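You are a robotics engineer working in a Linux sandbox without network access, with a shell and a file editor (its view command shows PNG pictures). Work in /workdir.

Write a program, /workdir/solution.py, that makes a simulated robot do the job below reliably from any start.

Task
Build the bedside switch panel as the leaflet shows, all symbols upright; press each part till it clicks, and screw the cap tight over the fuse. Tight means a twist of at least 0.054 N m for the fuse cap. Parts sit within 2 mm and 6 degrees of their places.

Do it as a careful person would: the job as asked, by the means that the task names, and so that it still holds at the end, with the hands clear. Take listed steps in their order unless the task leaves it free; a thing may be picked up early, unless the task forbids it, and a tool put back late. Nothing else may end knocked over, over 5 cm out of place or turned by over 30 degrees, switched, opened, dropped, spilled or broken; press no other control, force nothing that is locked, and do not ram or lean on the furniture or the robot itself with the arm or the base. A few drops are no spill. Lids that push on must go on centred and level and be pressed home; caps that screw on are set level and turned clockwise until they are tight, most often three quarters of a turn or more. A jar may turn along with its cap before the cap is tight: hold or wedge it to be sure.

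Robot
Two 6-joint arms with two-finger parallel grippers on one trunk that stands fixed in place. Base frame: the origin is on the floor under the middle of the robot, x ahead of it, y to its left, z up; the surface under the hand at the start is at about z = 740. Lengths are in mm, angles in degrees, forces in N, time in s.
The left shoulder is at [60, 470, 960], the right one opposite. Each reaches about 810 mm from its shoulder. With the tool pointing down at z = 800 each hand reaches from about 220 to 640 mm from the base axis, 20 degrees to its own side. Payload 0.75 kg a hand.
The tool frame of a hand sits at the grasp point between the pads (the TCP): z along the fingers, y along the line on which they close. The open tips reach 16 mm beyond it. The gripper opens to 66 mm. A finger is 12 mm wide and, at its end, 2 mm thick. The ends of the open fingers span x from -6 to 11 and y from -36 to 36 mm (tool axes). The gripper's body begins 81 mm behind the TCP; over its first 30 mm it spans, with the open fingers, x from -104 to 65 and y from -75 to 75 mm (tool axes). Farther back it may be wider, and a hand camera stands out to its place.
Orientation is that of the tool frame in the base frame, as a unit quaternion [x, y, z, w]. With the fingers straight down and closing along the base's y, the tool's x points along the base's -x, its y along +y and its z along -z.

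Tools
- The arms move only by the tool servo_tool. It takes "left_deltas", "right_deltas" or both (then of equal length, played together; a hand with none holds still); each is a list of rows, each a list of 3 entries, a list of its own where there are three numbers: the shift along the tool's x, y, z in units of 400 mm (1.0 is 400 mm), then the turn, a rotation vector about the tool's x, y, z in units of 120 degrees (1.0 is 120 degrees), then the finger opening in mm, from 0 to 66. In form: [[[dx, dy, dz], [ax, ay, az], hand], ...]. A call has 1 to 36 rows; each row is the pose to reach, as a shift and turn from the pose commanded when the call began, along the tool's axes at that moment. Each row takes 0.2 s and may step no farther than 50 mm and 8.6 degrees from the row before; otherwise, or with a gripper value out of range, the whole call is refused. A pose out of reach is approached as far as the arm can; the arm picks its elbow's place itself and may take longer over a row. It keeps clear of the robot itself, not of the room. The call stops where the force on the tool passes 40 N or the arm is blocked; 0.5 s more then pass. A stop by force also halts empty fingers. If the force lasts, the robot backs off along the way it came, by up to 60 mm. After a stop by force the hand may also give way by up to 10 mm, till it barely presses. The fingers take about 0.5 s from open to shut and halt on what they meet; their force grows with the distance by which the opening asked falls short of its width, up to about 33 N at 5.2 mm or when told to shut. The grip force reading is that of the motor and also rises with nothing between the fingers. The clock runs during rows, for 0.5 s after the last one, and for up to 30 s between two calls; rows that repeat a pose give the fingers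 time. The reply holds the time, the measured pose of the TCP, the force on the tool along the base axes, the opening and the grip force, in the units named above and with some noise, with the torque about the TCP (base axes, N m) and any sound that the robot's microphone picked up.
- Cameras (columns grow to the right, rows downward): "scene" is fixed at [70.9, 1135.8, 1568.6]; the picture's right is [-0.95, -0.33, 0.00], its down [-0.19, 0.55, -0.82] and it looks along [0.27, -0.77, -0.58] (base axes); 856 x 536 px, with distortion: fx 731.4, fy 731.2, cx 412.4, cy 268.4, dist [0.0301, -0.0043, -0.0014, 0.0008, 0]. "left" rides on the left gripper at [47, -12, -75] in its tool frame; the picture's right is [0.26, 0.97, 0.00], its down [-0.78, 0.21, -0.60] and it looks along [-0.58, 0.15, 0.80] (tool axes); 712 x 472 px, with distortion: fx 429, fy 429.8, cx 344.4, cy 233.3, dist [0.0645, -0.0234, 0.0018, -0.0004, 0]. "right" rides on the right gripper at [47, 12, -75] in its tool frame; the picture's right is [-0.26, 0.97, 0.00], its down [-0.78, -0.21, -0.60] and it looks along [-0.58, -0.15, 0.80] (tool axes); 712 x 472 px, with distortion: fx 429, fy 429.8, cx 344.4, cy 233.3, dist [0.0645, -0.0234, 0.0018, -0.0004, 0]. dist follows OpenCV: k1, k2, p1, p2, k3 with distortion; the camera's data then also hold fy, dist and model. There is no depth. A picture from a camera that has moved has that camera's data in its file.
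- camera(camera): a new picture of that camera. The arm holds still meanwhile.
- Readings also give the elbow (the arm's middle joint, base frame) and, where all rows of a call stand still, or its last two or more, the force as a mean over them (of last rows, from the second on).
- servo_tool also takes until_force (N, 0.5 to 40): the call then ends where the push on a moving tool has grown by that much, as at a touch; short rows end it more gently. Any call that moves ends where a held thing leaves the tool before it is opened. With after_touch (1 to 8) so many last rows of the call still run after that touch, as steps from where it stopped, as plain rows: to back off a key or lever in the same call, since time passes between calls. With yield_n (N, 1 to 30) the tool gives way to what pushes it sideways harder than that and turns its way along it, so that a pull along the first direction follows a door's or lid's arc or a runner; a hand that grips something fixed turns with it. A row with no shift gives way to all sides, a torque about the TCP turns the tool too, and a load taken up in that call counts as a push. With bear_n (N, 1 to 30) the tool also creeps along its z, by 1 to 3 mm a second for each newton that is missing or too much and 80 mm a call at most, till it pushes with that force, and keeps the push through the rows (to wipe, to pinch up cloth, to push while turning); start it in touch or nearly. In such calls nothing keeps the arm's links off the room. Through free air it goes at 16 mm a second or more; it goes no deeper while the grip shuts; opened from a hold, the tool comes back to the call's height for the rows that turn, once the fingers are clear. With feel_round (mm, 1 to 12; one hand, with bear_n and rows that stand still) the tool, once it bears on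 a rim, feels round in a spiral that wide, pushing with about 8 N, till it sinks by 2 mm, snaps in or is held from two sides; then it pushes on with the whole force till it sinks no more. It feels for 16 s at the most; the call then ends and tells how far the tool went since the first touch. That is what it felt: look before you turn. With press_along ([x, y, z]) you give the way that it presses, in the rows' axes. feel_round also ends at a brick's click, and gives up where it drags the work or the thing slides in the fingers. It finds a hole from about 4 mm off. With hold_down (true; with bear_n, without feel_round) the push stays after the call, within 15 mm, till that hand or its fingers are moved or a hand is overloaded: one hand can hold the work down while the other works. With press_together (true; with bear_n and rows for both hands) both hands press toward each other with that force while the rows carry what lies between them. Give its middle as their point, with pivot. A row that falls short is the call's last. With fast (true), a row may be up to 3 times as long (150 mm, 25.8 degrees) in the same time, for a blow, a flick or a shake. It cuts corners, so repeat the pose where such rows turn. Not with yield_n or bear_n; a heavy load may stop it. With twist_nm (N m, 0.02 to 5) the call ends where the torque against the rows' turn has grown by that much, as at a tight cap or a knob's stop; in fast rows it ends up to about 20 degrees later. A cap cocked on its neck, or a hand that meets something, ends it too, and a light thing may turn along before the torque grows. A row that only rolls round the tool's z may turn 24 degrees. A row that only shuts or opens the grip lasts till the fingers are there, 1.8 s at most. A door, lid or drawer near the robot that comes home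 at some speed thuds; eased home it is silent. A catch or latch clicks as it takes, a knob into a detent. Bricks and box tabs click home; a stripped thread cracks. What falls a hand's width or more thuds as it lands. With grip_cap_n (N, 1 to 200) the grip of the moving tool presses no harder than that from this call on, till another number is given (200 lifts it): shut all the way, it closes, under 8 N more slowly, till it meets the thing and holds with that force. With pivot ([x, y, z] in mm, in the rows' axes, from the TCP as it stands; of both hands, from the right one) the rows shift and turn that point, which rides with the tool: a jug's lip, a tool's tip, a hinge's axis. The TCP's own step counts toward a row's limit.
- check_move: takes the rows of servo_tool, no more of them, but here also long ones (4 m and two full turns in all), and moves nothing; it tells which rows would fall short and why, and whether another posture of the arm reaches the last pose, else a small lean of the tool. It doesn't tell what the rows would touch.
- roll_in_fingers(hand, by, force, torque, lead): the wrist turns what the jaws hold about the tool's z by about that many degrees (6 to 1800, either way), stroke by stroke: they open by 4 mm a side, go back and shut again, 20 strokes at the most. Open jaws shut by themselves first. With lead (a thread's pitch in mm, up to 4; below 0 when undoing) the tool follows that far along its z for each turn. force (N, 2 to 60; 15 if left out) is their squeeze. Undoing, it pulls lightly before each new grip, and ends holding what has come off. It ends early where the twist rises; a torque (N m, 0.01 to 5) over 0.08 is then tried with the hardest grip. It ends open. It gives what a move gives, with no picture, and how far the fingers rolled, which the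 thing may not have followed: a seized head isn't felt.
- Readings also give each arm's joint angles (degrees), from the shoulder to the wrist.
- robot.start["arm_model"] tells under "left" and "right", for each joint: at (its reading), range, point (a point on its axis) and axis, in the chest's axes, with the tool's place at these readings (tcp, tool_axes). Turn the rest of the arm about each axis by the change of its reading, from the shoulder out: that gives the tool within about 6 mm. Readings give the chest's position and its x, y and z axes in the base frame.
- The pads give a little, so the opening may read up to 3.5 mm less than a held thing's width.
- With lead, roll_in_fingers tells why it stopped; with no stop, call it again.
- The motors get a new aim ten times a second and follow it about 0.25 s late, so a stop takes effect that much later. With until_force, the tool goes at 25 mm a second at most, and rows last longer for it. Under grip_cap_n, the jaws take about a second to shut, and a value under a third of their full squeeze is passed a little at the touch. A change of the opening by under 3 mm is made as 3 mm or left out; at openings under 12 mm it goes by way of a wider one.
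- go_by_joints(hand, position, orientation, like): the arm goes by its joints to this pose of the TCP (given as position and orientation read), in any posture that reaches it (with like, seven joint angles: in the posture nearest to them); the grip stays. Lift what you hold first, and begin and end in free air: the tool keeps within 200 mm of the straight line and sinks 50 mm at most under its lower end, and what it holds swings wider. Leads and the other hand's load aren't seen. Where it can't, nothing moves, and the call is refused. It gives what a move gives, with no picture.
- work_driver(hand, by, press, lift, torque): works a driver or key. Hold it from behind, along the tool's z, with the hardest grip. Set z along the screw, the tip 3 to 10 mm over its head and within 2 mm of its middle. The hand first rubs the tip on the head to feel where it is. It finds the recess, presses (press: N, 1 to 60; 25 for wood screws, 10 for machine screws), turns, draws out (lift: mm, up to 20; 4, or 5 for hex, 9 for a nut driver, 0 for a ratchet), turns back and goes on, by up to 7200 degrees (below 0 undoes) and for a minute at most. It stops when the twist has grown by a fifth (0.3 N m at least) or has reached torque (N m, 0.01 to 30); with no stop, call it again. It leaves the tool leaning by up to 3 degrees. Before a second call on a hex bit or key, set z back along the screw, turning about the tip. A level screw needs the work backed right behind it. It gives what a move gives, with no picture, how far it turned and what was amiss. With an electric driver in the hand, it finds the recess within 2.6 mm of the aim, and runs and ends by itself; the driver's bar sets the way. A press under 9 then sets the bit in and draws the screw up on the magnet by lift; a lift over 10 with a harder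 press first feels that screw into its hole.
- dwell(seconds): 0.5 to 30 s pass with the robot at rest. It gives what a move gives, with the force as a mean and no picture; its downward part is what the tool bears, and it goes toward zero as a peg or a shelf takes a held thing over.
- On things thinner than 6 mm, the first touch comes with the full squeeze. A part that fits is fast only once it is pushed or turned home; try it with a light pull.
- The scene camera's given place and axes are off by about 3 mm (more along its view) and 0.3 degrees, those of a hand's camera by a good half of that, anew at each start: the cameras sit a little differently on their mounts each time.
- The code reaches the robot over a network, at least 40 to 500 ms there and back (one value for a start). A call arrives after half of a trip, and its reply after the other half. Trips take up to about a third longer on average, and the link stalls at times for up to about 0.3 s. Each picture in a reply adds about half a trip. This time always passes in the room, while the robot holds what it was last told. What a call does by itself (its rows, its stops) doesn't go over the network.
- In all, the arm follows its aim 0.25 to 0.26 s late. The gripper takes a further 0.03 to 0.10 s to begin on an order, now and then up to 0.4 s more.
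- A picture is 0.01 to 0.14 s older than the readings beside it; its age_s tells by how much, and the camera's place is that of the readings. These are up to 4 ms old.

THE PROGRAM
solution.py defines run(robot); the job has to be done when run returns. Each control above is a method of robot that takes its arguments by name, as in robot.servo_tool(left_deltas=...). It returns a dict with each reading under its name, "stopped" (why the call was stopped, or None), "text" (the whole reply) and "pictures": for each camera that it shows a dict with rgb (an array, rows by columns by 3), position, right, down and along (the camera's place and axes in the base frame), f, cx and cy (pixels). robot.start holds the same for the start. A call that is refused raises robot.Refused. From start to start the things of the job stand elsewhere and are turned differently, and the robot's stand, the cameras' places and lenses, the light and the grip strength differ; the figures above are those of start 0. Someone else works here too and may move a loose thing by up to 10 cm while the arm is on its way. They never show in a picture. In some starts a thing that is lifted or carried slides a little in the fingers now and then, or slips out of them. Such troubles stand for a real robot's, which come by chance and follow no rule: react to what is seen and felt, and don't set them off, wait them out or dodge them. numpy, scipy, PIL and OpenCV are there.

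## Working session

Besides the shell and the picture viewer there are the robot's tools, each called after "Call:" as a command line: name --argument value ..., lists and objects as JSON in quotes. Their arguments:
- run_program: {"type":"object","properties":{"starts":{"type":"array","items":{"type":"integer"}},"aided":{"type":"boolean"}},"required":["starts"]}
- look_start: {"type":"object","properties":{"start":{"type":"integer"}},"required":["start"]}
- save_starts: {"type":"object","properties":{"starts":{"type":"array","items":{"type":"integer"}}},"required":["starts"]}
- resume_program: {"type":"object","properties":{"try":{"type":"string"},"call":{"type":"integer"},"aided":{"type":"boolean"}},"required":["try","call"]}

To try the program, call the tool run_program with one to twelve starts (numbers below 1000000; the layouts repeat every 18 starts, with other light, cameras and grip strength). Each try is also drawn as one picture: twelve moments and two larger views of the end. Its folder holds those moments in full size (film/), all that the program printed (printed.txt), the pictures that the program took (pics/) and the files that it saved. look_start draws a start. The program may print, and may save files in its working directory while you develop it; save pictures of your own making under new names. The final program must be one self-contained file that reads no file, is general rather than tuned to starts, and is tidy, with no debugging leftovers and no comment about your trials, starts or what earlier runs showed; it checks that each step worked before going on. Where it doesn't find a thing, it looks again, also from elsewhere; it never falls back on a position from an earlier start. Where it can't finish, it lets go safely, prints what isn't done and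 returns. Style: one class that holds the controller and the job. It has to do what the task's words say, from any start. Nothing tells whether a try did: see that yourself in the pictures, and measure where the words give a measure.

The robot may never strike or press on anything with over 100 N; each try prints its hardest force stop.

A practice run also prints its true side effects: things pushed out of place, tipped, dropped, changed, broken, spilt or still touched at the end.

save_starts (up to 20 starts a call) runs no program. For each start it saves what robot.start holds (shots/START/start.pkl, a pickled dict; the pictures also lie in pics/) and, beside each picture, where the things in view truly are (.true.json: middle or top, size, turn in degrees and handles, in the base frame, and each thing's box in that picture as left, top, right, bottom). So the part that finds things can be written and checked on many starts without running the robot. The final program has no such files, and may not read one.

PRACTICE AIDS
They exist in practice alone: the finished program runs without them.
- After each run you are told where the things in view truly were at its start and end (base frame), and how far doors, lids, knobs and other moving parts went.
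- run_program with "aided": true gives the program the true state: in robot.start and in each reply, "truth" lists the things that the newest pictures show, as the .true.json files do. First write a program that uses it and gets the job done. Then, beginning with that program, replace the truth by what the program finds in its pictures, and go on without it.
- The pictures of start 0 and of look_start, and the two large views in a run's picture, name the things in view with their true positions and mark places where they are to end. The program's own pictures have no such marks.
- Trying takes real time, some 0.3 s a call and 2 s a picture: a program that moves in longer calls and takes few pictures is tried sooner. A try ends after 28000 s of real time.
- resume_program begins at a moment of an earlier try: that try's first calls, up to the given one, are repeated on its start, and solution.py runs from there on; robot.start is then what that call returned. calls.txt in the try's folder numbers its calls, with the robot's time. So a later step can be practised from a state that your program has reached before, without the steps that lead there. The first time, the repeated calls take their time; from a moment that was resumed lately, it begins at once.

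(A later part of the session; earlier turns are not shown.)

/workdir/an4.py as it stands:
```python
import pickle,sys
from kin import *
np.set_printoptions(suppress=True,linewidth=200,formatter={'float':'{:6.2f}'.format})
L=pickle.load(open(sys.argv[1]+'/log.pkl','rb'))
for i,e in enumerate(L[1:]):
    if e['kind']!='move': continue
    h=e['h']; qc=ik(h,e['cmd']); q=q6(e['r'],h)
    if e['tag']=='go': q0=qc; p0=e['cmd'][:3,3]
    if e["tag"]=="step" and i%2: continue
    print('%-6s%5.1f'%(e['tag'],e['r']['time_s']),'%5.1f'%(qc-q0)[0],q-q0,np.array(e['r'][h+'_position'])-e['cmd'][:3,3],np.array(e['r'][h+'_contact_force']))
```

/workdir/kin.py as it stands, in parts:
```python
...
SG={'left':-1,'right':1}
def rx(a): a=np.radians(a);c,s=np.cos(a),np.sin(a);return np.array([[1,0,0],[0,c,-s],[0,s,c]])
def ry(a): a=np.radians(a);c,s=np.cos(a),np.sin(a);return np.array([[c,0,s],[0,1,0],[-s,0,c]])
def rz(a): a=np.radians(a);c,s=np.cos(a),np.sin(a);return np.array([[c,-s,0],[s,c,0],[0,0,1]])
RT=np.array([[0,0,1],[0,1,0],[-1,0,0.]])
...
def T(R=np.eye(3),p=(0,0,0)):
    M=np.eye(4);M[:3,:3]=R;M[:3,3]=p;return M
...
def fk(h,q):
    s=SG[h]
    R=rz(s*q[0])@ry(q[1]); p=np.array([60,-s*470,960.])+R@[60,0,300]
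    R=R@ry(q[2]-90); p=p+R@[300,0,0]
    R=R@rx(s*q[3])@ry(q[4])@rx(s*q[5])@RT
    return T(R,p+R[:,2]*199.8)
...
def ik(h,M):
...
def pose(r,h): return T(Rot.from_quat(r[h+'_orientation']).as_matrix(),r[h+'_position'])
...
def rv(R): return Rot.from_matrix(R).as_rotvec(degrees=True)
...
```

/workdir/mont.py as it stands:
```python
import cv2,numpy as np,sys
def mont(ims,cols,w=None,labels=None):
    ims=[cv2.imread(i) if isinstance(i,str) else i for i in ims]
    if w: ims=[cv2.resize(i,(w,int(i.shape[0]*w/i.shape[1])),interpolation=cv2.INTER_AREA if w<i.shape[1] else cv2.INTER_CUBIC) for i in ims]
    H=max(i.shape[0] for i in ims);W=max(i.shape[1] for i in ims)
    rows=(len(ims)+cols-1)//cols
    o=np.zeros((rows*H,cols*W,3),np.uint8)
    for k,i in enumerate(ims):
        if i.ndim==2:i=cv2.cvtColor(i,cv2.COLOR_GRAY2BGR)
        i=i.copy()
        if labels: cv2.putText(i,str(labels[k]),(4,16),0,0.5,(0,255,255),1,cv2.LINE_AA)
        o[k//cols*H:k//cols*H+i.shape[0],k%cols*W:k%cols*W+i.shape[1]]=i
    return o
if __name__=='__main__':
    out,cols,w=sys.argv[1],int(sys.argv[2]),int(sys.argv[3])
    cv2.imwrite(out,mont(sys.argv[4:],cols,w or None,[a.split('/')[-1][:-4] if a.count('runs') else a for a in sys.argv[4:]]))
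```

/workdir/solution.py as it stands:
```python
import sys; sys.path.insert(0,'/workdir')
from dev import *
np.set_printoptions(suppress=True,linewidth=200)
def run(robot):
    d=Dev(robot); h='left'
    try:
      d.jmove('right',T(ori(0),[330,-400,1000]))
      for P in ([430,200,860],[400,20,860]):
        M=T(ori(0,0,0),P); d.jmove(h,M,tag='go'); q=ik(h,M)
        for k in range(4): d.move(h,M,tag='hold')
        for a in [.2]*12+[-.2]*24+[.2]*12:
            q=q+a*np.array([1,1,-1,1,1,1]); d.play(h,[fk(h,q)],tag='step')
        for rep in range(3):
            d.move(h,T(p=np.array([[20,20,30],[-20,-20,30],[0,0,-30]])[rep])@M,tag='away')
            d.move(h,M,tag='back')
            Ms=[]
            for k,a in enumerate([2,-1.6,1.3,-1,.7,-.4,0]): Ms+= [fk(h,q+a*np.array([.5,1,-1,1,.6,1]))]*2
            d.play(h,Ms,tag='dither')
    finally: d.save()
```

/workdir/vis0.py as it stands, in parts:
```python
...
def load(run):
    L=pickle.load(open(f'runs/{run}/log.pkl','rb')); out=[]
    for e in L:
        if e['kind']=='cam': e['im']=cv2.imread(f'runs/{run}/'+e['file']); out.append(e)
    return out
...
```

```bash
cd /workdir && python3 an4.py runs/007_start10
```

```text
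go      4.2   0.0 [  0.18  -0.54  -0.45   0.30   0.39  -0.12] [ -0.10  -2.90   6.30] [  0.10  -0.30   2.70]
hold    5.1   0.0 [  0.18  -0.34  -0.35   0.30   0.29  -0.22] [  0.20  -3.10   4.70] [  0.20   0.40   1.60]
hold    6.0   0.0 [  0.18  -0.34  -0.35   0.30   0.29  -0.22] [  0.10  -3.10   4.60] [  0.30   0.30   1.70]
hold    6.9   0.0 [  0.18  -0.34  -0.35   0.30   0.29  -0.22] [  0.00  -3.00   4.40] [  0.30   0.40   2.00]
hold    7.8   0.0 [  0.18  -0.34  -0.35   0.30   0.29  -0.22] [  0.00  -2.90   4.20] [  0.00   0.40   2.00]
step    9.7   0.4 [  0.18   0.16  -0.35   0.60   0.19   0.08] [  0.92   0.73   1.74] [ -4.90   3.00   0.40]
step   11.5   0.8 [  0.68   0.56  -0.55   0.70   0.59   0.58] [ -0.02   1.55   0.77] [ -5.10   4.80   1.40]
step   13.3   1.2 [  1.08   1.06  -1.15   1.10   1.29   0.78] [  0.39   1.75   1.39] [ -6.40   5.00  -0.20]
step   15.1   1.6 [  1.58   1.46  -1.55   1.60   1.79   1.38] [ -0.06   0.83   1.31] [ -5.70   5.20  -0.90]
step   16.9   2.0 [  1.78   2.06  -2.25   2.10   2.39   1.58] [  0.93   1.39   0.92] [ -6.10   5.60   1.00]
step   18.8   2.4 [  2.18   2.26  -2.35   2.40   2.49   1.98] [  0.46   1.33   1.63] [ -5.10   4.90  -0.30]
step   20.6   2.0 [  2.18   2.26  -2.35   2.50   2.49   1.88] [ -1.67  -1.91   0.12] [ -3.50   2.30   0.70]
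step   22.4   1.6 [  1.78   2.26  -2.05   2.00   1.79   1.68] [ -1.16  -2.57  -2.79] [  5.00  -4.90  -0.20]
step   24.2   1.2 [  1.18   2.26  -1.85   1.90   1.69   0.98] [ -1.11  -1.85  -4.71] [  5.20  -4.60  -2.10]
step   26.0   0.8 [  0.88   2.16  -1.55   1.20   1.39   0.78] [ -1.12  -1.55  -7.03] [  2.80  -3.00  -2.30]
step   27.8   0.4 [  0.48   1.86  -1.05   0.90   0.69   0.58] [ -1.28  -1.67  -8.16] [  5.20  -4.30  -2.00]
step   29.7   0.0 [  0.18   1.36  -0.55   0.50   0.39  -0.02] [ -2.10  -1.70  -8.30] [  4.30  -2.90  -3.60]
step   31.5  -0.4 [ -0.32   0.96   0.05   0.20  -0.31  -0.32] [ -2.48  -1.05  -9.24] [  5.10  -3.70  -3.90]
step   33.6  -0.8 [ -0.52   0.66   0.15  -0.60  -0.51  -0.82] [ -1.61  -2.21  -8.19] [  7.30  -6.60  -2.50]
step   35.4  -1.2 [ -0.92  -0.04   0.95  -0.90  -1.21  -1.02] [ -2.99  -2.19  -8.34] [  8.30  -5.70  -2.70]
step   37.4  -1.6 [ -1.52  -0.34   1.25  -1.10  -1.61  -1.92] [ -1.54  -1.99  -8.20] [  5.60  -4.40  -2.30]
step   39.2  -2.0 [ -1.82  -0.44   1.25  -1.60  -1.41  -1.92] [ -2.13  -2.29  -8.87] [  3.00  -3.10  -3.10]
step   41.0  -2.4 [ -2.22  -1.04   1.85  -1.90  -2.31  -2.62] [ -1.19  -2.71  -8.04] [  7.50  -5.40  -1.90]
step   42.9  -2.0 [ -2.22  -1.04   1.85  -1.60  -2.21  -2.32] [  0.07   0.61  -6.27] [  0.90  -1.60  -2.80]
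step   44.7  -1.6 [ -1.72  -1.14   1.65  -1.40  -1.51  -1.82] [ -1.14   1.61  -3.90] [ -2.30   3.30  -2.10]
step   46.7  -1.2 [ -1.32  -1.14   0.95  -0.90  -0.71  -1.42] [ -0.69   0.31   0.36] [ -4.00   3.10   0.30]
step   48.5  -0.8 [ -1.02  -1.04   0.95  -0.50  -0.81  -1.22] [  0.29   1.39   1.61] [ -4.40   3.00   0.30]
step   50.4  -0.4 [ -0.42  -0.64   0.55  -0.40  -0.31  -0.72] [ -0.88   0.85   1.46] [ -4.30   3.40   0.80]
step   52.2   0.0 [ -0.02  -0.14   0.15   0.20   0.09  -0.12] [ -1.10   0.40   0.40] [ -6.40   3.60   0.30]
away   53.1  -3.5 [ -3.02  -0.34  -3.25   0.20   5.29  -2.92] [ -6.10  -1.10 -11.10] [  0.30  -0.60  -4.00]
back   54.0   0.0 [  0.28  -0.24  -0.95   0.30   0.89  -0.12] [  0.00  -3.90   6.80] [  0.60  -1.30   2.70]
dither 57.5   0.0 [  0.28   0.46   0.15   0.10  -0.11   0.08] [ -2.80  -1.10  -4.10] [  1.20  -1.50  -0.70]
away   58.4   3.5 [  3.58  -1.64  -1.15   0.10   4.19   3.08] [ -2.10   0.80 -11.10] [  0.30  -0.40  -4.10]
back   59.3   0.0 [ -0.12   0.06  -1.05   0.10   0.59  -0.02] [  3.40  -1.60   4.20] [  0.90  -0.70   1.50]
dither 62.8   0.0 [ -0.02   0.26   0.35   0.20  -0.01  -0.22] [ -2.60   1.20  -3.70] [ -0.40   1.40  -1.50]
away   63.7   0.0 [ -0.12   2.26   1.15   0.20  -3.71  -0.22] [  1.30  -0.90   7.20] [ -0.30  -0.40   3.00]
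back   64.7   0.0 [ -0.12   1.46  -0.15   0.20   0.09  -0.22] [ -2.00   1.90 -10.50] [  1.00  -0.80  -4.60]
dither 68.2   0.0 [ -0.02   0.46  -0.35   0.10   0.09  -0.22] [  0.40  -0.80  -1.40] [  2.40  -1.00   0.20]
go     69.9   0.0 [  0.37   0.20   0.09  -0.00  -0.09  -0.23] [ -3.10  -1.50  -2.50] [ -7.30   9.60   0.10]
hold   70.8   0.0 [  0.37   0.40  -0.21  -0.00   0.01  -0.13] [ -2.60  -2.30  -2.10] [ -7.90   9.70  -0.10]
hold   71.7   0.0 [  0.37   0.40  -0.31  -0.00   0.01  -0.13] [ -2.50  -2.30  -2.00] [ -7.60   9.90  -0.40]
hold   72.6   0.0 [  0.37   0.40  -0.31  -0.00   0.01  -0.13] [ -2.40  -2.40  -2.00] [ -7.00   8.80   0.10]
hold   73.5   0.0 [  0.37   0.40  -0.31  -0.00   0.01  -0.13] [ -2.30  -2.40  -2.00] [ -6.80   8.50   0.40]
step   75.3   0.4 [  0.37   0.50  -0.41   0.10   0.11   0.27] [  1.88   0.29  -0.24] [ -0.10   0.70   0.60]
step   77.2   0.8 [  0.57   1.10  -1.41   0.50   1.21   0.37] [  2.68   1.63   0.22] [ -7.40   9.20   0.70]
step   79.0   1.2 [  0.97   1.40  -1.71   1.10   1.51   1.07] [  2.62   1.23   1.36] [ -6.70   9.10  -0.50]
step   80.8   1.6 [  1.57   1.90  -2.31   1.20   2.11   1.77] [  1.80   0.77   0.48] [ -8.20  11.20  -0.70]
step   82.6   2.0 [  1.87   2.40  -3.01   1.70   2.51   1.97] [  3.20   0.26   2.00] [  0.40  -0.60   1.90]
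step   84.5   2.4 [  2.17   3.10  -4.01   2.20   3.41   2.27] [  3.13  -0.09   1.80] [  0.50   0.40   1.50]
step   86.3   2.0 [  2.17   3.10  -3.31   2.10   2.61   2.17] [ -1.10  -2.04  -3.80] [  5.00  -7.20   0.90]
step   88.2   1.6 [  1.57   3.10  -3.41   1.90   2.91   1.57] [ -0.30  -0.43  -4.22] [ -5.00   7.10  -1.40]
step   90.0   1.2 [  1.17   3.00  -2.91   1.40   2.21   1.37] [ -0.58  -0.17  -9.14] [  3.00  -3.30  -1.90]
step   91.8   0.8 [  0.87   2.70  -1.81   0.90   1.41   1.07] [ -1.82   0.83 -13.78] [ -1.00   1.00  -3.50]
step   93.6   0.4 [  0.57   2.70  -1.81   0.50   1.41   0.27] [ -3.02   0.29 -14.64] [  2.60  -2.90  -3.80]
step   95.5   0.0 [  0.07   2.00  -0.91   0.20   0.61  -0.13] [ -2.70   0.10 -13.70] [  5.20  -6.10  -2.90]
step   97.3  -0.4 [ -0.13   1.80  -0.91  -0.40   0.51  -0.33] [ -3.04  -0.14 -14.48] [  2.30  -2.90  -3.00]
step   99.1  -0.8 [ -0.63   1.10  -0.11  -0.70  -0.29  -0.83] [ -1.85   0.28 -13.46] [  9.80 -12.10  -1.60]
step  101.0  -1.2 [ -1.03   0.80   0.09  -1.10  -0.29  -1.23] [ -3.32   0.15 -14.06] [  6.20  -8.40  -2.60]
step  103.0  -1.6 [ -1.53   0.40   0.39  -1.30  -0.89  -1.73] [ -1.36  -0.03 -13.38] [  9.10 -11.60  -1.60]
step  105.0  -2.0 [ -1.93  -0.10   1.19  -1.70  -1.39  -2.03] [ -2.66   0.65 -13.70] [  6.50  -7.50  -1.90]
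step  107.0  -2.4 [ -2.33  -0.60   1.69  -2.10  -2.09  -2.33] [ -1.92  -0.22 -13.03] [ 10.30 -12.50  -0.30]
step  108.8  -2.0 [ -2.13  -0.70   1.59  -2.10  -1.79  -2.13] [  0.24   2.35 -10.70] [ -1.30   2.30  -1.90]
step  110.6  -1.6 [ -1.83  -0.70   1.29  -1.70  -1.49  -1.83] [  1.14   2.37  -7.18] [ -3.10   5.50  -2.10]
step  112.5  -1.2 [ -1.43  -0.70   0.59  -1.40  -0.69  -1.53] [  2.48   2.25  -1.66] [  0.80  -1.00   1.00]
step  114.3  -0.8 [ -0.93  -0.50   0.09  -1.10  -0.29  -1.13] [  2.05   1.18   0.74] [ -7.00   9.60   0.10]
step  116.2  -0.4 [ -0.63  -0.10  -0.51  -0.50   0.11  -0.83] [  3.16   0.96   2.02] [ -6.60   9.30  -0.20]
step  118.0   0.0 [ -0.23   0.50  -1.01  -0.40   0.81  -0.43] [  3.40   1.70   1.20] [ -8.00  10.00   0.20]
away  118.9  -2.9 [ -3.03  -0.30  -1.71  -0.30   3.91  -2.93] [  0.10   4.20 -17.70] [  2.20  -1.40  -4.20]
back  119.8   0.0 [ -0.03   0.10  -1.51  -0.30   1.21  -0.53] [  1.90  -0.90   7.60] [ -0.50  -1.90   2.90]
dither123.3   0.0 [ -0.03   1.40  -1.41  -0.00   0.91  -0.13] [  0.30  -0.00  -6.10] [  2.90  -2.70  -1.60]
away  124.2   2.8 [  2.77   1.30  -6.11  -0.00   5.91   2.27] [ -1.30   2.00 -10.60] [ -3.60   3.40  -3.10]
back  125.1   0.0 [ -0.33   1.40   0.19  -0.00  -0.09  -0.13] [  0.60   4.50 -13.90] [ 10.50 -12.20  -2.00]
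dither128.6   0.0 [ -0.13   0.80  -0.51  -0.10   0.21  -0.03] [  1.20   1.40  -4.50] [  2.30  -1.60   0.10]
away  129.5   0.0 [ -0.13   1.50   1.99  -0.10  -3.79  -0.03] [  2.00   0.00   5.60] [  1.30  -1.10   1.70]
back  130.7   0.0 [ -0.13   1.40   0.29  -0.10  -0.09   0.07] [ -1.00   4.00 -15.20] [ -0.40   0.10  -4.00]
dither134.2   0.0 [ -0.23   0.10  -0.21  -0.20   0.31  -0.23] [  1.80   2.20   0.90] [ -7.10   8.30  -1.10]
```

```bash
cd /workdir && cat > an5.py <<'E'
import pickle,sys
from kin import *
np.set_printoptions(suppress=True,linewidth=200,formatter={'float':'{:6.2f}'.format})
def jac(h,q):
    M=fk(h,q);J=[]
    for k in range(6):
        N=fk(h,q+np.eye(6)[k]*1e-3); J.append(np.r_[(N[:3,3]-M[:3,3])/1000,np.radians(rv(N[:3,:3]@M[:3,:3].T))]/np.radians(1e-3))
    return np.array(J).T
L=pickle.load(open(sys.argv[1]+'/log.pkl','rb'))
A=[];B=[]
for i,e in enumerate(L):
    if e['kind']!='move' : continue
    h=e['h']; qc=ik(h,e['cmd']); q=ik(h,pose(e['r'],h))
    if qc is None or q is None: continue
    tau=jac(h,q).T@np.r_[e['r'][h+'_contact_force'],e['r'][h+'_wrist_torque']]
    A.append(qc-q);B.append(tau)
    if i<40: print(e['tag'],qc-q,tau)
import matplotlib; matplotlib.use('Agg')
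E
python3 an5.py runs/007_start10 2>&1 | head -42
```

```text
 [  0.45  -0.64   0.26  -0.54   0.16   0.68] [ -0.17  -0.05  -1.91  -0.13  -1.04  -0.01]
go [ -0.23   0.59   0.33  -0.19  -0.38  -0.03] [  0.09  -1.15  -0.70  -0.01   0.06  -0.01]
hold [ -0.22   0.39   0.33  -0.19  -0.18   0.09] [ -0.18  -0.57  -0.25  -0.13   0.17  -0.02]
hold [ -0.20   0.34   0.39  -0.26  -0.28   0.15] [ -0.19  -0.61  -0.30  -0.11   0.16   0.00]
hold [ -0.20   0.35   0.34  -0.26  -0.24   0.15] [ -0.22  -0.76  -0.38  -0.10   0.15  -0.01]
hold [ -0.19   0.34   0.31  -0.26  -0.20   0.16] [ -0.13  -0.73  -0.29  -0.10   0.21  -0.02]
step [  0.02   0.47   0.03  -0.22  -0.02   0.21] [  0.48  -0.48   0.40   0.09   0.39  -0.04]
step [  0.24   0.34  -0.21  -0.25   0.26   0.30] [  0.26   0.20   1.64   0.02   0.96  -0.03]
step [  0.11   0.17  -0.23  -0.04   0.09   0.18] [  0.45   0.21   2.16   0.09   1.32  -0.03]
step [  0.09   0.36  -0.46   0.16   0.32   0.16] [ -0.36   0.06   1.98  -0.18   1.39   0.01]
step [  0.20   0.16  -0.14  -0.03  -0.05   0.32] [  0.25   0.43   2.15  -0.02   1.25  -0.03]
step [  0.17   0.30  -0.22   0.09  -0.00   0.32] [  0.03   0.79   2.66  -0.10   1.49  -0.06]
step [  0.17   0.38  -0.28  -0.07   0.14   0.15] [  0.25   0.05   1.60  -0.05   1.15  -0.05]
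step [  0.04   0.23  -0.12   0.09  -0.07   0.14] [ -0.20   1.04   2.66  -0.23   1.35  -0.05]
step [  0.25   0.28  -0.20  -0.15   0.02   0.32] [ -0.69   0.52   2.06  -0.35   1.14   0.01]
step [  0.23  -0.01   0.21  -0.06  -0.39   0.34] [ -0.18   0.24   2.35  -0.24   1.48  -0.08]
step [  0.11   0.18  -0.04   0.13  -0.12   0.23] [  0.50   0.82   2.22   0.05   1.16  -0.06]
step [  0.18   0.34  -0.24  -0.04   0.08   0.34] [ -0.23   0.79   2.36  -0.23   1.31  -0.03]
step [ -0.01   0.07   0.03  -0.31  -0.21   0.19] [  0.34   0.52   1.61   0.03   0.84  -0.01]
step [ -0.14  -0.10   0.19  -0.43  -0.31   0.02] [  0.19  -0.00   1.10   0.07   0.71   0.00]
step [ -0.33  -0.37   0.54  -0.27  -0.55  -0.11] [ -0.10  -0.46  -1.36   0.11  -0.78   0.03]
step [ -0.22  -0.61   0.45  -0.31  -0.25  -0.16] [  0.28  -0.53  -2.17   0.26  -1.26   0.04]
step [ -0.19  -0.74   0.48  -0.60  -0.29   0.02] [ -0.25  -0.33  -1.18  -0.01  -0.67   0.02]
step [ -0.03  -0.90   0.54  -0.61  -0.37   0.11] [  0.12   0.34  -1.68   0.22  -1.27   0.07]
step [ -0.26  -1.11   0.53  -0.10  -0.26  -0.22] [  0.44  -0.49  -2.75   0.28  -1.75   0.04]
step [ -0.13  -1.27   0.67  -0.29  -0.46  -0.09] [  0.23   0.47  -0.93   0.20  -0.97   0.08]
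step [ -0.25  -1.27   0.52  -0.28  -0.07  -0.08] [ -0.11   0.21  -2.40   0.05  -1.69   0.03]
step [ -0.12  -1.38   0.61  -0.37  -0.33  -0.22] [  0.09   0.19  -1.77   0.16  -1.34   0.05]
step [ -0.18  -1.14   0.30  -0.36  -0.02  -0.03] [ -0.08   0.59  -1.63   0.06  -1.43   0.05]
step [ -0.11  -1.25   0.37  -0.56  -0.18  -0.08] [ -0.18   0.96  -0.96   0.04  -1.17   0.08]
step [ -0.28  -1.14   0.10  -0.35   0.09  -0.32] [ -0.28   0.15  -2.49  -0.04  -1.72   0.02]
step [ -0.08  -1.28   0.20  -0.54  -0.09  -0.24] [ -0.01   1.03  -1.21   0.03  -1.34   0.02]
step [ -0.20  -1.41   0.46  -0.37  -0.36   0.04] [  0.25   1.15  -1.38   0.11  -1.45  -0.00]
step [ -0.27  -1.33   0.53  -0.20  -0.24  -0.09] [  0.51   0.26  -2.54   0.24  -1.81   0.02]
step [ -0.21  -1.23   0.44  -0.42  -0.29  -0.02] [  0.09   0.30  -2.31   0.07  -1.70  -0.00]
step [ -0.32  -1.07   0.04  -0.32   0.13  -0.28] [ -0.07   0.37  -2.55   0.03  -1.82   0.04]
step [ -0.11  -1.23   0.23  -0.52  -0.10  -0.19] [ -0.05   0.75  -1.55   0.01  -1.42   0.02]
step [ -0.14  -1.14   0.20  -0.46   0.19   0.23] [  0.19   0.30  -1.84   0.13  -1.43   0.03]
step [ -0.26  -1.29   0.41  -0.16  -0.24  -0.02] [  0.61   0.58  -1.88   0.30  -1.52   0.03]
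step [ -0.25  -1.47   0.61  -0.36  -0.46  -0.12] [  0.37   0.89  -0.71   0.23  -0.93   0.05]
Traceback (most recent call last):
  File "/workdir/an5.py", line 18, in <module>
```

```bash
cd /workdir && cat an3.py; python3 -c "
import pickle
for f in ('C004.pkl','C005.pkl','q.pkl','mount.pkl'):
    c=pickle.load(open(f,'rb')); print(f,type(c), len(c), str(c)[:600])
"; cat runs/005_start10/solution.py; cat runs/007_start10/calls.txt | head -5
```

```text
from fit0 import *
from scipy.optimize import least_squares
np.set_printoptions(suppress=True,linewidth=200)
L=load('004_start10')[:42]; MT=pickle.load(open('mount.pkl','rb'))
LOG=pickle.load(open('runs/004_start10/log.pkl','rb'))
MF=T(rz(-88),[496,383,740]);MB=T(rz(-92),[526,156,740]);MC=T(rz(-82),[515,-134,740])
Cs=pickle.load(open('C004.pkl','rb')); q=pickle.load(open('q.pkl','rb'))
q.update(bw=198,bh=148,wall=4,pt=15.6,ph=172,py=0,fl=19)
def grav(h,qq):
    s=SG[h]; R=rz(s*qq[0]); S=np.array([60,-s*470,960.]); ax=[None]*6; R=R@ry(qq[1]); a2=R[:,1]; E=S+R@[60,0,300]; R=R@ry(qq[2]-90); W=E+R@[300,0,0]; a4=s*R[:,0]; R=R@rx(s*qq[3]); a5=R[:,1]; R=R@ry(qq[4]); a6=s*R[:,0]; R=R@rx(s*qq[5])@RT
    G=W+R@[-15,0,85]; m=[(1.2,(S+E)/2),(1.2,(E+W)/2),(0.9,G)]
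    tq=lambda a,o,ms:sum(np.cross((p-o)/1000,[0,0,-9.81*w])@a for w,p in ms)
    return np.array([0,tq(a2,S,m),tq(a2,E,m[1:]),tq(a4,W,m[2:]),tq(a5,W,m[2:]),tq(a6,W,m[2:])])
def fk2(h,qq,ln):
    s=SG[h]
    R=rz(s*qq[0])@ry(qq[1]); p=np.array([60,-s*470,960.])+R@[60,0,300+ln[0]]
    R=R@ry(qq[2]-90); p=p+R@[300+ln[1],0,0]
    R=R@rx(s*qq[3])@ry(qq[4])@rx(s*qq[5])@RT
    return T(R,p+R[:,2]*199.8)
def fitk(h,ks,use,show=False):
    names=dict(off=6,mp=3,mr=3,comp=6,ln=2,bp=3,br=3,lag=6,obj=6)
    pri=dict(off=3,mp=2,mr=.2,comp=2,ln=3,bp=4,br=.5,lag=.5,obj=.5)
    def unpack(x):
        d={};i=0
        for n,c in names.items():
            if n in use: d[n]=x[i:i+c];i+=c
            else: d[n]=np.zeros(c)
        return d
    data=[]
    for k in ks:
        e=L[k]; qr=ik(h,campose(e['pic'])@inv(MT[h])); qc=ik(h,[x for x in LOG if x['kind']=='move' and x['r']['time_s']==e['r']['time_s']][0]['cmd'])
        data.append((k,qr,grav(h,qr),qc-qr))
    def cam(d,qr,g,lag): 
        S=T(p=[60,-SG[h]*470,960])
        return S@ex(np.r_[d['bp'],np.radians(d['br'])])@inv(S)@fk2(h,qr+d['off']+d['comp']*g+d['lag']*lag,d['ln'])@MT[h]@ex(np.r_[d['mp'],np.radians(d['mr'])])
    def res(x):
        d=unpack(x); r=[]
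        for k,qr,g,lag in data:
            M=MF if k<14 else MB if k<28 else MC; o=d['obj'][3:] if 14<=k<28 else d['obj'][:3]
            D=inv(M@T(rz(o[2]),[o[0],o[1],0]))@cam(d,qr,g,lag)@inv(Cs[k])@M
            r+=[*D[:3,3],*rv(D[:3,:3])*3]
        return np.r_[r,np.concatenate([d[n]/pri[n]*.3 for n in names if n in use])]
    s=least_squares(res,np.zeros(sum(names[n] for n in use)),loss='soft_l1'); r=s.fun[:6*len(ks)].reshape(-1,6)/[1,1,1,3,3,3]; d=unpack(s.x)
    print(h,use,'rms',np.round(np.sqrt((r**2).mean(0)),2)); print('   ',{n:np.round(d[n],2).tolist() for n in use})
    if show: print(np.round(r,2))
    return lambda e:(lambda qr:cam(d,qr,grav(h,qr),np.zeros(6)))(ik(h,campose(e['pic'])@inv(MT[h])))

q.update(ft=10.6,ct=9.6)
for k in range(14): Cs[k]=T(p=[0,0,-.4])@Cs[k]
CF={'left':fitk('left',range(14),['off','mp','mr','comp','bp']),'right':fitk('right',range(28,41),['off','mp','mr','comp','bp'])}
C004.pkl <class 'list'> 42 [array([[ 8.87518984e-01, -1.17509161e-01,  4.45535240e-01,
         4.12790436e+02],
       [ 1.15873355e-01, -8.78940121e-01, -4.62642010e-01,
         4.81521869e+02],
       [ 4.45963472e-01,  4.62229230e-01, -7.66459863e-01,
         8.91932695e+02],
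       [ 0.00000000e+00,  0.00000000e+00,  0.00000000e+00,
         1.00000000e+00]]), array([[-8.76730902e-01,  4.20143516e-01,  2.34141734e-01,
         4.39028268e+02],
       [ 4.77391388e-01,  7.00755881e-01,  5.30130793e-01,
         2.72727132e+02],
       [ 5.86548181e-02,  5.76559296e-01, -8.14947232e-01,
         9.19051155e+02],
  
C005.pkl <class 'list'> 77 [array([[-1.55027455e-01, -7.89573569e-01, -5.93750847e-01,
         4.91802026e+02],
       [-9.57487651e-01, -2.79152232e-02,  2.87120426e-01,
         8.54844391e+01],
       [-2.43277387e-01,  6.13020652e-01, -7.51679315e-01,
         9.00833761e+02],
       [ 0.00000000e+00,  0.00000000e+00,  0.00000000e+00,
         1.00000000e+00]]), array([[ 9.36936166e-01, -4.31025339e-02, -3.46832512e-01,
         4.42409348e+02],
       [-2.36392026e-01, -8.09092116e-01, -5.38041595e-01,
         2.29149604e+02],
       [-2.57428495e-01,  5.86099069e-01, -7.68256761e-01,
         8.91999079e+02],
  
q.pkl <class 'dict'> 22 {'ft': 11, 'fth': np.float64(5.570199526348028), 'wth': np.float64(5.612049472388057), 'pitch': np.float64(22.519976801266), 'ww': np.float64(20.361659964075468), 'wide': np.float64(42.86548527744185), 'wl': np.float64(40.987587813772244), 'row': np.float64(35.04915541620902), 'bw': np.float64(198.93213580598592), 'bh': np.float64(148.61712962503165), 'bt': 52, 'wall': np.float64(3.9780188585475895), 'pt': np.float64(15.865096769854878), 'pw': 216, 'ph': np.float64(171.84490212561687), 'py': np.float64(-0.3076448516225506), 'fl': np.float64(18.85287324683479), 'ct': np.float64(9.57410290814996
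mount.pkl <class 'dict'> 2 {'left': array([[ 2.55363957e-01, -7.75815943e-01, -5.76973892e-01,
         4.72522398e+01],
       [ 9.66844997e-01,  2.04930395e-01,  1.52362347e-01,
        -1.23769524e+01],
       [ 3.43500892e-05, -5.96752173e-01,  8.02425600e-01,
        -7.46694955e+01],
       [ 0.00000000e+00,  0.00000000e+00,  0.00000000e+00,
         1.00000000e+00]]), 'right': array([[-2.56760658e-01, -7.75637655e-01, -5.76593611e-01,
         4.77489283e+01],
       [ 9.66475018e-01, -2.06021172e-01, -1.53236145e-01,
         1.27664988e+01],
       [ 6.52325356e-05, -5.96608334e-01,  8.02532548e-01,
        -7.
import sys; sys.path.insert(0,'/workdir')
from dev import *
def run(robot):
    d=Dev(robot); tr=d.truth
    import truth,os
    cwd=os.getcwd(); os.chdir('/workdir'); tr=truth.truth(10); os.chdir(cwd)
    rng=np.random.default_rng(1)
    d.jmove('right',T(ori(0),[330,-400,1000]))
    def views(h,t,n,dist,zmin=812):
        p=np.array(t['centre'])
        a0=t['yaw']
        for k in range(n):
            for it in range(4000):
                R=ori(rng.uniform(-180,180),rng.uniform(0,35),rng.uniform(-180,180))
                M=lookat(h,p,R,rng.uniform(*dist))
                c=R@CAM[h][:3,2]
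                az=np.degrees(np.arctan2(c[1],c[0]))
                if abs((az-a0-k*360/n+180)%360-180)>25 or c[2]<-0.85: continue
                if ok(h,M,8) and M[2,3]>zmin and M[0,3]<650 and M[0,3]>200 and (M@[-104,0,-81,1])[2]>830 and (M@[70,0,-81,1])[2]>820 and ik(h,M)[4]>15: break
            else: continue
            C=d.cmd[h].copy(); C[2,3]+=40; 
            M2=M.copy(); M2[2,3]+=40
            if np.abs(ik(h,M)-ik(h,d.cmd[h])).max()>60 and ok(h,C) and ok(h,M2): d.move(h,C); d.jmove(h,M2)
            d.jmove(h,M); d.cam(h,t['name'].replace(' ','_'))
    for t in tr:
        if t['size'][0]<50 and t['centre'][1]>0: views('left',t,5,(140,185))
    d.jmove('left',T(ori(0),[330,400,1000]))
    for t in tr:
        if t['size'][0]<50 and t['centre'][1]<=0: views('right',t,5,(140,185))
    for h in SG:
        d.jmove(h,T(ori(0,0,0),[450,-SG[h]*300,900]))
        for g in (66,55,45,35,24,12,0):
            d.move(h,d.cmd[h],g,hold=2); d.cam(h,'g%d'%g); print(g,d.r[h+'_gripper_width'],d.r[h+'_grip_force'])
    d.save()
1 2.3 s servo_tool
2 4.2 s servo_tool
3 5.1 s servo_tool
4 6.0 s servo_tool
5 6.9 s servo_tool
```

```bash
cd /workdir && python3 mont.py v/a.png 3 600 shots/2/pics/000_left.png shots/5/pics/000_right.png shots/8/pics/000_right.png shots/12/pics/000_left.png shots/14/pics/000_right.png shots/16/pics/000_right.png
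```

```text
(no output)
```

View /workdir/v/a.png

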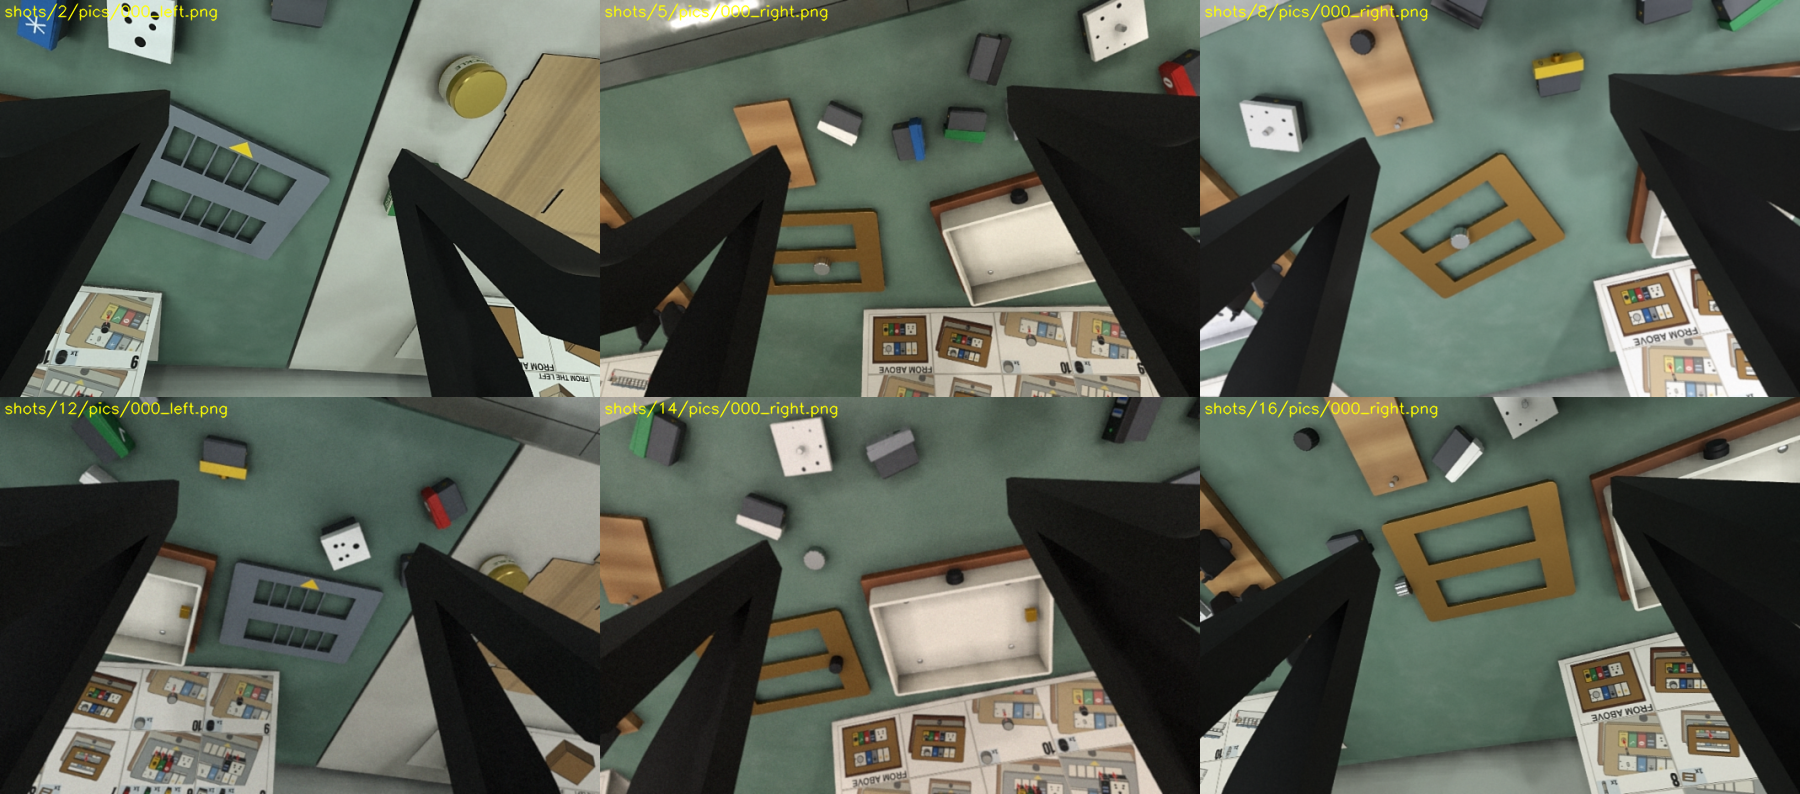

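```bash
cd /workdir && cat > an6.py <<'E'
import pickle,sys
from kin import *
np.set_printoptions(suppress=True,linewidth=200,formatter={'float':'{:6.2f}'.format})
def grav(h,qq):
    s=SG[h]; R=rz(s*qq[0]); S=np.array([60,-s*470,960.]); R=R@ry(qq[1]); a2=R[:,1]; E=S+R@[60,0,300]; R=R@ry(qq[2]-90); W=E+R@[300,0,0]; a4=s*R[:,0]; R=R@rx(s*qq[3]); a5=R[:,1]; R=R@ry(qq[4]); a6=s*R[:,0]; R=R@rx(s*qq[5])@RT
    G=W+R@[-15,0,85]; m=[(1.2,(S+E)/2),(1.2,(E+W)/2),(0.9,G)]
    tq=lambda a,o,ms:sum(np.cross((p-o)/1000,[0,0,-9.81*w])@a for w,p in ms)
    return np.array([0,tq(a2,S,m),tq(a2,E,m[1:]),tq(a4,W,m[2:]),tq(a5,W,m[2:]),tq(a6,W,m[2:])])
if __name__=='__main__':
  for run in sys.argv[1:]:
    L=pickle.load(open(run+'/log.pkl','rb'))
    for h in SG:
        D=[];prev=None
        for e in L:
            if e['kind']!='move' or e['h']!=h: continue
            qc=ik(h,e['cmd']); q=ik(h,pose(e['r'],h))
            if qc is None or q is None: prev=None; continue
            if prev is not None and abs(qc-q).max()<4: D.append((qc-q,q-prev,grav(h,q)))
            prev=q
        if len(D)<10: continue
        lag,dq,g=map(np.array,zip(*D)); print(run,h,len(D))
        for j in range(6):
            m=abs(dq[:,j])>1.5; s=np.sign(dq[m,j]); A=np.c_[np.ones(m.sum()),g[m,j],s,s*abs(g[m,j])]
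            if m.sum()<8: continue
            x=np.linalg.solve(A.T@A+np.eye(4)*.01,A.T@lag[m,j]); print(j+1,m.sum(),x*[1,10,1,10],'rms %.2f'%(lag[m,j]-A@x).std(),'g range %.1f %.1f'%(g[m,j].min(),g[m,j].max()))
E
python3 an6.py runs/003_start1 runs/004_start10 runs/005_start10
```

```text
Traceback (most recent call last):
  File "/workdir/an6.py", line 11, in <module>
    L=pickle.load(open(run+'/log.pkl','rb'))
                  ~~~~^^^^^^^^^^^^^^^^^^^^^
FileNotFoundError: [Errno 2] No such file or directory: 'runs/003_start1/log.pkl'
```

```bash
cd /workdir && python3 an6.py runs/004_start10 runs/005_start10; ls runs/002_start1 runs/003_start1 | head -20
```

```text
runs/004_start10 left 28
1 28 [ -0.02   0.00   0.12   0.00] rms 0.19 g range 0.0 0.0
2 23 [  0.58  -1.33   0.28   0.64] rms 0.25 g range 4.1 11.5
3 28 [ -1.33   3.85   1.55  -2.80] rms 0.44 g range 3.3 4.4
4 25 [ -0.62  11.45   0.35   4.72] rms 0.41 g range -0.3 0.3
5 26 [ -0.19  11.76   0.20   8.94] rms 0.30 g range -0.2 0.3
6 28 [  0.29   7.81   0.24  -4.78] rms 0.45 g range -0.0 0.1
runs/004_start10 right 14
1 13 [ -0.00   0.00   0.11   0.00] rms 0.14 g range 0.0 0.0
2 11 [  2.18  -2.57   1.38  -0.42] rms 0.25 g range 7.3 11.7
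3 14 [ -1.22   3.05   3.41  -7.12] rms 0.49 g range 3.5 4.3
4 13 [ -0.48   3.73   0.29   1.62] rms 0.18 g range -0.3 0.3
5 12 [ -0.22  -0.54  -0.05  20.97] rms 0.31 g range -0.0 0.2
6 14 [  0.20   9.65   0.07  -5.41] rms 0.17 g range -0.1 0.0
runs/005_start10 left 78
1 33 [ -0.05   0.00   0.14   0.00] rms 0.17 g range 0.0 0.0
2 70 [  0.04  -0.58   0.60   0.10] rms 0.26 g range 2.8 11.7
3 55 [ -1.58   5.00   1.01  -1.57] rms 0.33 g range 1.9 4.3
4 46 [ -0.68   6.62  -0.23  29.19] rms 0.62 g range -0.2 0.3
5 78 [ -0.09   0.85   0.38  -6.44] rms 0.40 g range -0.4 0.2
6 54 [  0.40 -43.79   0.21   2.32] rms 0.55 g range -0.1 0.1
runs/005_start10 right 83
1 26 [ -0.02   0.00   0.13   0.00] rms 0.14 g range 0.0 0.0
2 60 [  1.73  -2.17   0.78   0.04] rms 0.43 g range 4.0 12.2
3 54 [ -2.80   7.59   1.65  -3.17] rms 0.52 g range 3.1 4.6
4 26 [ -0.08   8.59   0.27  -9.42] rms 0.25 g range -0.2 0.1
5 73 [ -0.17   5.78   0.23   5.69] rms 0.37 g range -0.3 0.2
6 39 [  0.00   1.90   0.28  -1.84] rms 0.20 g range -0.0 0.0
runs/002_start1:
pics

runs/003_start1:
calls.txt
film
film.png
pics
printed.txt
solution.py
```

```bash
cd /workdir && cat > an7.py <<'E'
from an6 import *
from scipy.optimize import least_squares
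for run in sys.argv[1:]:
    L=pickle.load(open(run+'/log.pkl','rb'))
    for h in SG:
        E=[e for e in L if e['kind']=='move' and e['h']==h]
        if len(E)<12: continue
        Q=np.array([ik(h,pose(e['r'],h)) for e in E]); dq=np.diff(Q,axis=0); Q=Q[1:]; E=E[1:]; G=np.array([grav(h,q) for q in Q]); m=abs(dq)>2; s=np.sign(dq)
        P=T(p=E[0]['cmd'][:3,3])
        def lag(x):
            W=P@T(Rot.from_rotvec(x[3:6],degrees=True).as_matrix(),x[:3])@inv(P)
            return np.array([(lambda q:q if q is not None else np.zeros(6))(ik(h,W@e['cmd'])) for e in E])-Q
        m&=(abs(lag(np.zeros(6))).max(1)<3)[:,None]
        def res(x):
            c=x[6:].reshape(3,6); return np.r_[((lag(x)-c[0]*G-s*(c[1]+c[2]*abs(G)))*m).ravel(),x[:3]*.02,x[3:6]*.1,x[6:]*.1]
        o=least_squares(res,np.zeros(24),loss='soft_l1',f_scale=.3); r=o.fun[:Q.size].reshape(-1,6)
        print(run,h,o.x[:6]); print(o.x[6:].reshape(3,6)); print('rms',np.sqrt((r**2).sum(0)/m.sum(0)))
        if len(sys.argv)==2 and h=='right': print(np.c_[r,dq][:45])
E
python3 an7.py runs/004_start10 ; python3 an7.py runs/005_start10 | head -70
```

```text
runs/004_start10 left [  1.30  -3.36   5.68  -0.78  -0.47   0.02]
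[[  0.00  -0.13  -0.04   0.47   0.72  -0.78]
 [  0.13   0.17   0.89   0.40   0.25   0.27]
 [ -0.00   0.08  -0.09   0.24   0.55  -0.77]]
rms [  0.20   0.23   0.39   0.23   0.27   0.33]
runs/004_start10 right [  2.42   3.08   3.22   0.71  -0.25  -0.02]
[[ -0.00  -0.02  -0.21   0.07  -1.15   0.38]
 [  0.07   0.36   0.94   0.27  -0.06   0.06]
 [  0.00   0.06  -0.06   0.48   2.08  -0.26]]
rms [  0.14   0.26   0.32   0.16   0.26   0.13]
[[  0.23   0.17   0.15  -0.15   0.03   0.12  18.86  40.40 -29.23 -15.89 -30.61 -120.82]
 [ -0.09   0.01   0.04   0.16   0.05  -0.01 -12.28  -3.88   8.90  35.79  17.00  60.65]
 [ -0.21   0.00  -0.32  -0.18   0.41  -0.13  11.40   0.00  -5.98 -16.61   3.43  16.17]
 [  0.11   0.38  -0.33  -0.05   0.38  -0.07   5.78  11.63 -10.75   6.66  -4.12  62.66]
 [ -0.06  -0.00   0.09   0.32   0.01  -0.27  -2.87   0.24   3.86 -10.44  -4.25 -61.86]
 [ -0.28  -0.03  -0.00   0.30   0.34  -0.14  15.44  -7.82  12.15 -13.58  -6.68  68.66]
 [  0.03   0.23   0.14  -0.08  -0.25   0.27   2.35 -10.19  23.01 -13.46 -26.31  23.10]
 [  0.06   0.04   0.32  -0.17  -0.19   0.11 -24.12  14.50 -26.21  42.63  25.39 -102.47]
 [  0.15  -0.65   0.66   0.06   0.00  -0.11   5.03  22.92 -49.81 -24.80  31.05 -75.58]
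 [  0.04   0.04  -0.47   0.10   0.00   0.04  -9.65 -11.27  13.82   9.14  -1.06  13.92]
 [  0.00   0.00  -0.00  -0.00   0.19   0.10   1.36   0.09   1.88   1.05  -5.15  -4.30]
 [ -0.07   0.09  -0.22  -0.03   0.00   0.02  19.35   8.05  -7.40 -30.67   0.00 -11.75]
 [  0.12  -0.19   0.44   0.13  -0.51  -0.08 -16.67 -14.92  28.59  32.16 -30.96 -18.81]
 [ -0.05  -0.22  -0.33  -0.05   0.08  -0.03 -11.14   3.41   4.05  30.68   2.38  -2.23]]
runs/005_start10 left [  2.36  -2.25   8.90  -0.84  -0.73   0.01]
[[  0.00  -0.11  -0.13  -0.29   0.05  -1.98]
 [  0.11   0.40   0.61   0.17   0.37   0.26]
 [ -0.00   0.04  -0.05   0.49  -0.46  -1.27]]
rms [  0.19   0.25   0.24   0.28   0.30   0.35]
runs/005_start10 right [ -0.54   0.16   3.61   0.98  -0.69  -0.05]
[[  0.00  -0.12  -0.10  -0.41   0.34  -0.84]
 [  0.13   0.25   0.62   0.24   0.20   0.25]
 [  0.00   0.06  -0.05   0.03   0.82  -0.05]]
rms [  0.15   0.24   0.48   0.14   0.34   0.18]
[[  0.00  -0.00  -0.24  -0.00   0.15   0.00  -0.44  -1.53  -5.29   0.21   7.24  -0.41]
 [ -0.07   0.53  -0.26  -0.05  -0.51   0.21  39.37  59.53 -50.95   2.77   6.01  94.32]
 [ -0.00   0.26  -0.00   0.00   0.01  -0.00   0.03   3.31   1.16  -0.08  -4.97   0.13]
 [  0.00   0.00  -0.00  -0.00   0.03  -0.00  -0.09  -1.11  -1.31   0.12   4.43   0.25]
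 [  0.00  -0.24   0.26   0.00   0.06   0.19  -0.27 -26.79  43.53  -0.37 -33.04 -77.93]
 [  0.00  -0.15   0.03  -0.00   0.16   0.00  -0.01   2.88   2.17   0.14  -6.51  -0.35]
 [ -0.00   0.04  -0.00   0.00   0.25  -0.00   0.03  -3.18  -0.78  -0.14   5.75   0.10]
 [ -0.00  -0.10   0.08   0.19  -0.00  -0.24  -9.75  -9.18  14.83   3.88 -15.59 -74.56]
 [ -0.00   0.11   0.00   0.00  -0.28  -0.00   0.02   3.98   1.84   0.99  -7.03  -1.52]
 [ -0.00  -0.06  -0.36   0.08   0.56   0.25   0.05   9.64 -18.15  -9.38  18.24 -33.70]
 [  0.00   0.36  -0.27   0.00   0.30   0.00  -0.02  -3.14  -2.17  -0.11   6.58  -0.18]
 [ -0.12  -0.09   0.09   0.24   0.10  -0.09   7.38  27.99 -47.93  -7.53  33.36 -81.55]
 [  0.00  -0.42   0.00  -0.00   0.12  -0.00  -0.02   3.23   0.75   0.02  -4.27   0.41]
 [ -0.00  -0.00   0.00   0.00  -0.01   0.00   0.02  -1.15  -1.15  -0.11   4.37  -0.92]
 [  0.18  -0.05  -0.15  -0.05   0.51  -0.01   5.01  -2.36   2.49   3.37 -13.35 167.20]
 [ -0.03  -0.00  -0.00  -0.04   0.03  -0.03   4.20  -1.58   1.83   2.59  -9.63 125.52]
 [  0.00  -0.00   0.00  -0.00  -0.59   0.00  -0.03   0.94   1.96   0.22  -4.77   0.16]
 [ -0.00  -0.00   0.82   0.00  -0.30   0.00   0.02  -0.45  -2.05  -0.08   4.71  -0.11]
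 [  0.00  -0.28   0.61  -0.00  -0.53   0.03   0.52  -3.59   5.41   1.41  10.75 -91.22]
 [  0.00  -0.00   0.54  -0.00  -0.32   0.00   0.07   1.15   2.46   0.08  -5.16  -0.06]
 [  0.04  -0.03  -0.00  -0.00   0.34   0.04  -3.86  -3.88  11.96   0.22 -10.01 -47.50]
 [  0.00   0.00   0.00  -0.00   0.05  -0.00  -0.03  -3.52  -1.39   0.04   5.17   0.01]
 [ -0.04  -0.08  -0.05   0.00  -0.14   0.08  -5.42   2.00  -9.04  -1.35   3.71 -81.77]
 [ -0.00  -0.24   0.00   0.00  -0.32   0.00  -0.04   3.15   1.30  -0.03  -4.91  -0.04]
 [ -0.00  -0.00  -0.00   0.00   0.32   0.00  -0.00  -1.16  -1.28  -0.06   4.46  -0.03]
 [ -0.00   0.10  -0.49  -0.00   0.33  -0.16   1.17  12.95 -26.63   1.59  11.54 -62.70]
 [ -0.00  -0.56   0.00   0.00  -0.14  -0.00   0.11   2.61   1.65  -0.04  -4.82  -0.05]
 [  0.00  -0.00   0.76  -0.00  -0.28   0.00  -0.04   0.00  -2.90   0.03   5.42  -0.13]
 [  0.01   0.08  -0.01   0.09  -0.06   0.21  -7.32 -15.89  28.00   4.65 -11.60 152.89]
 [  0.16  -0.12   0.25  -0.05   0.00   0.19  -7.61 -15.04  27.24   5.05 -11.61 153.48]
 [  0.00  -0.00   0.00  -0.00   0.00   0.35  -0.35  -0.72   1.44   0.39  -0.87   7.52]
 [  0.00   0.08   0.00  -0.00  -0.18   0.00  -0.13   2.36   1.90   0.67  -5.48  -1.05]
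 [ -0.05  -0.01   0.02   0.00  -0.12  -0.09   8.45  -3.40   6.94  -1.32  -2.46 -57.68]
 [  0.35  -0.15  -0.03   0.25   0.22   0.55  11.45  -6.49  14.47 -20.71  -5.23 -45.48]
 [  0.00  -0.18  -0.00   0.00   0.49   0.00   0.26  -5.36  -0.65   0.75   6.31  -1.33]
 [ -0.11   0.25  -0.18   0.03   0.24  -0.02 -13.05  -7.77   6.62  11.67  -3.67 -62.37]
 [ -0.00   0.09  -0.09  -0.00  -0.19   0.00  -0.07   4.63   2.09   0.16  -7.47  -0.19]
 [  0.00   0.57  -0.00   0.00   0.03   0.00  -0.09  -4.97  -0.66  -0.02   7.08  -0.17]
 [ -0.23   0.05  -0.18   0.03  -0.00  -0.10 -13.26  11.28 -15.89   8.16   1.69 -131.76]
 [ -0.00   0.08   0.00   0.00  -0.70  -0.00  -0.04   4.82   0.30   0.83  -5.52  -1.42]
 [ -0.08   0.08  -0.10  -0.10  -0.35   0.04  24.33   9.00 -16.73  -7.19   3.12  13.80]
 [ -0.00  -0.00   0.39   0.00  -0.05   0.00   0.01  -1.95  -2.50  -0.29   5.62   0.08]
 [  0.00  -0.15   0.14   0.03  -0.30   0.09   0.36   8.50 -16.00  10.78  14.30 156.22]
 [  0.00   0.06  -0.22   0.20   0.17  -0.13   0.53   5.92  -9.43   6.53   8.08  93.86]
 [ -0.00  -0.15   0.00   0.00   0.12  -0.00   0.20   3.47   0.57   0.39  -4.23  -1.15]]
```

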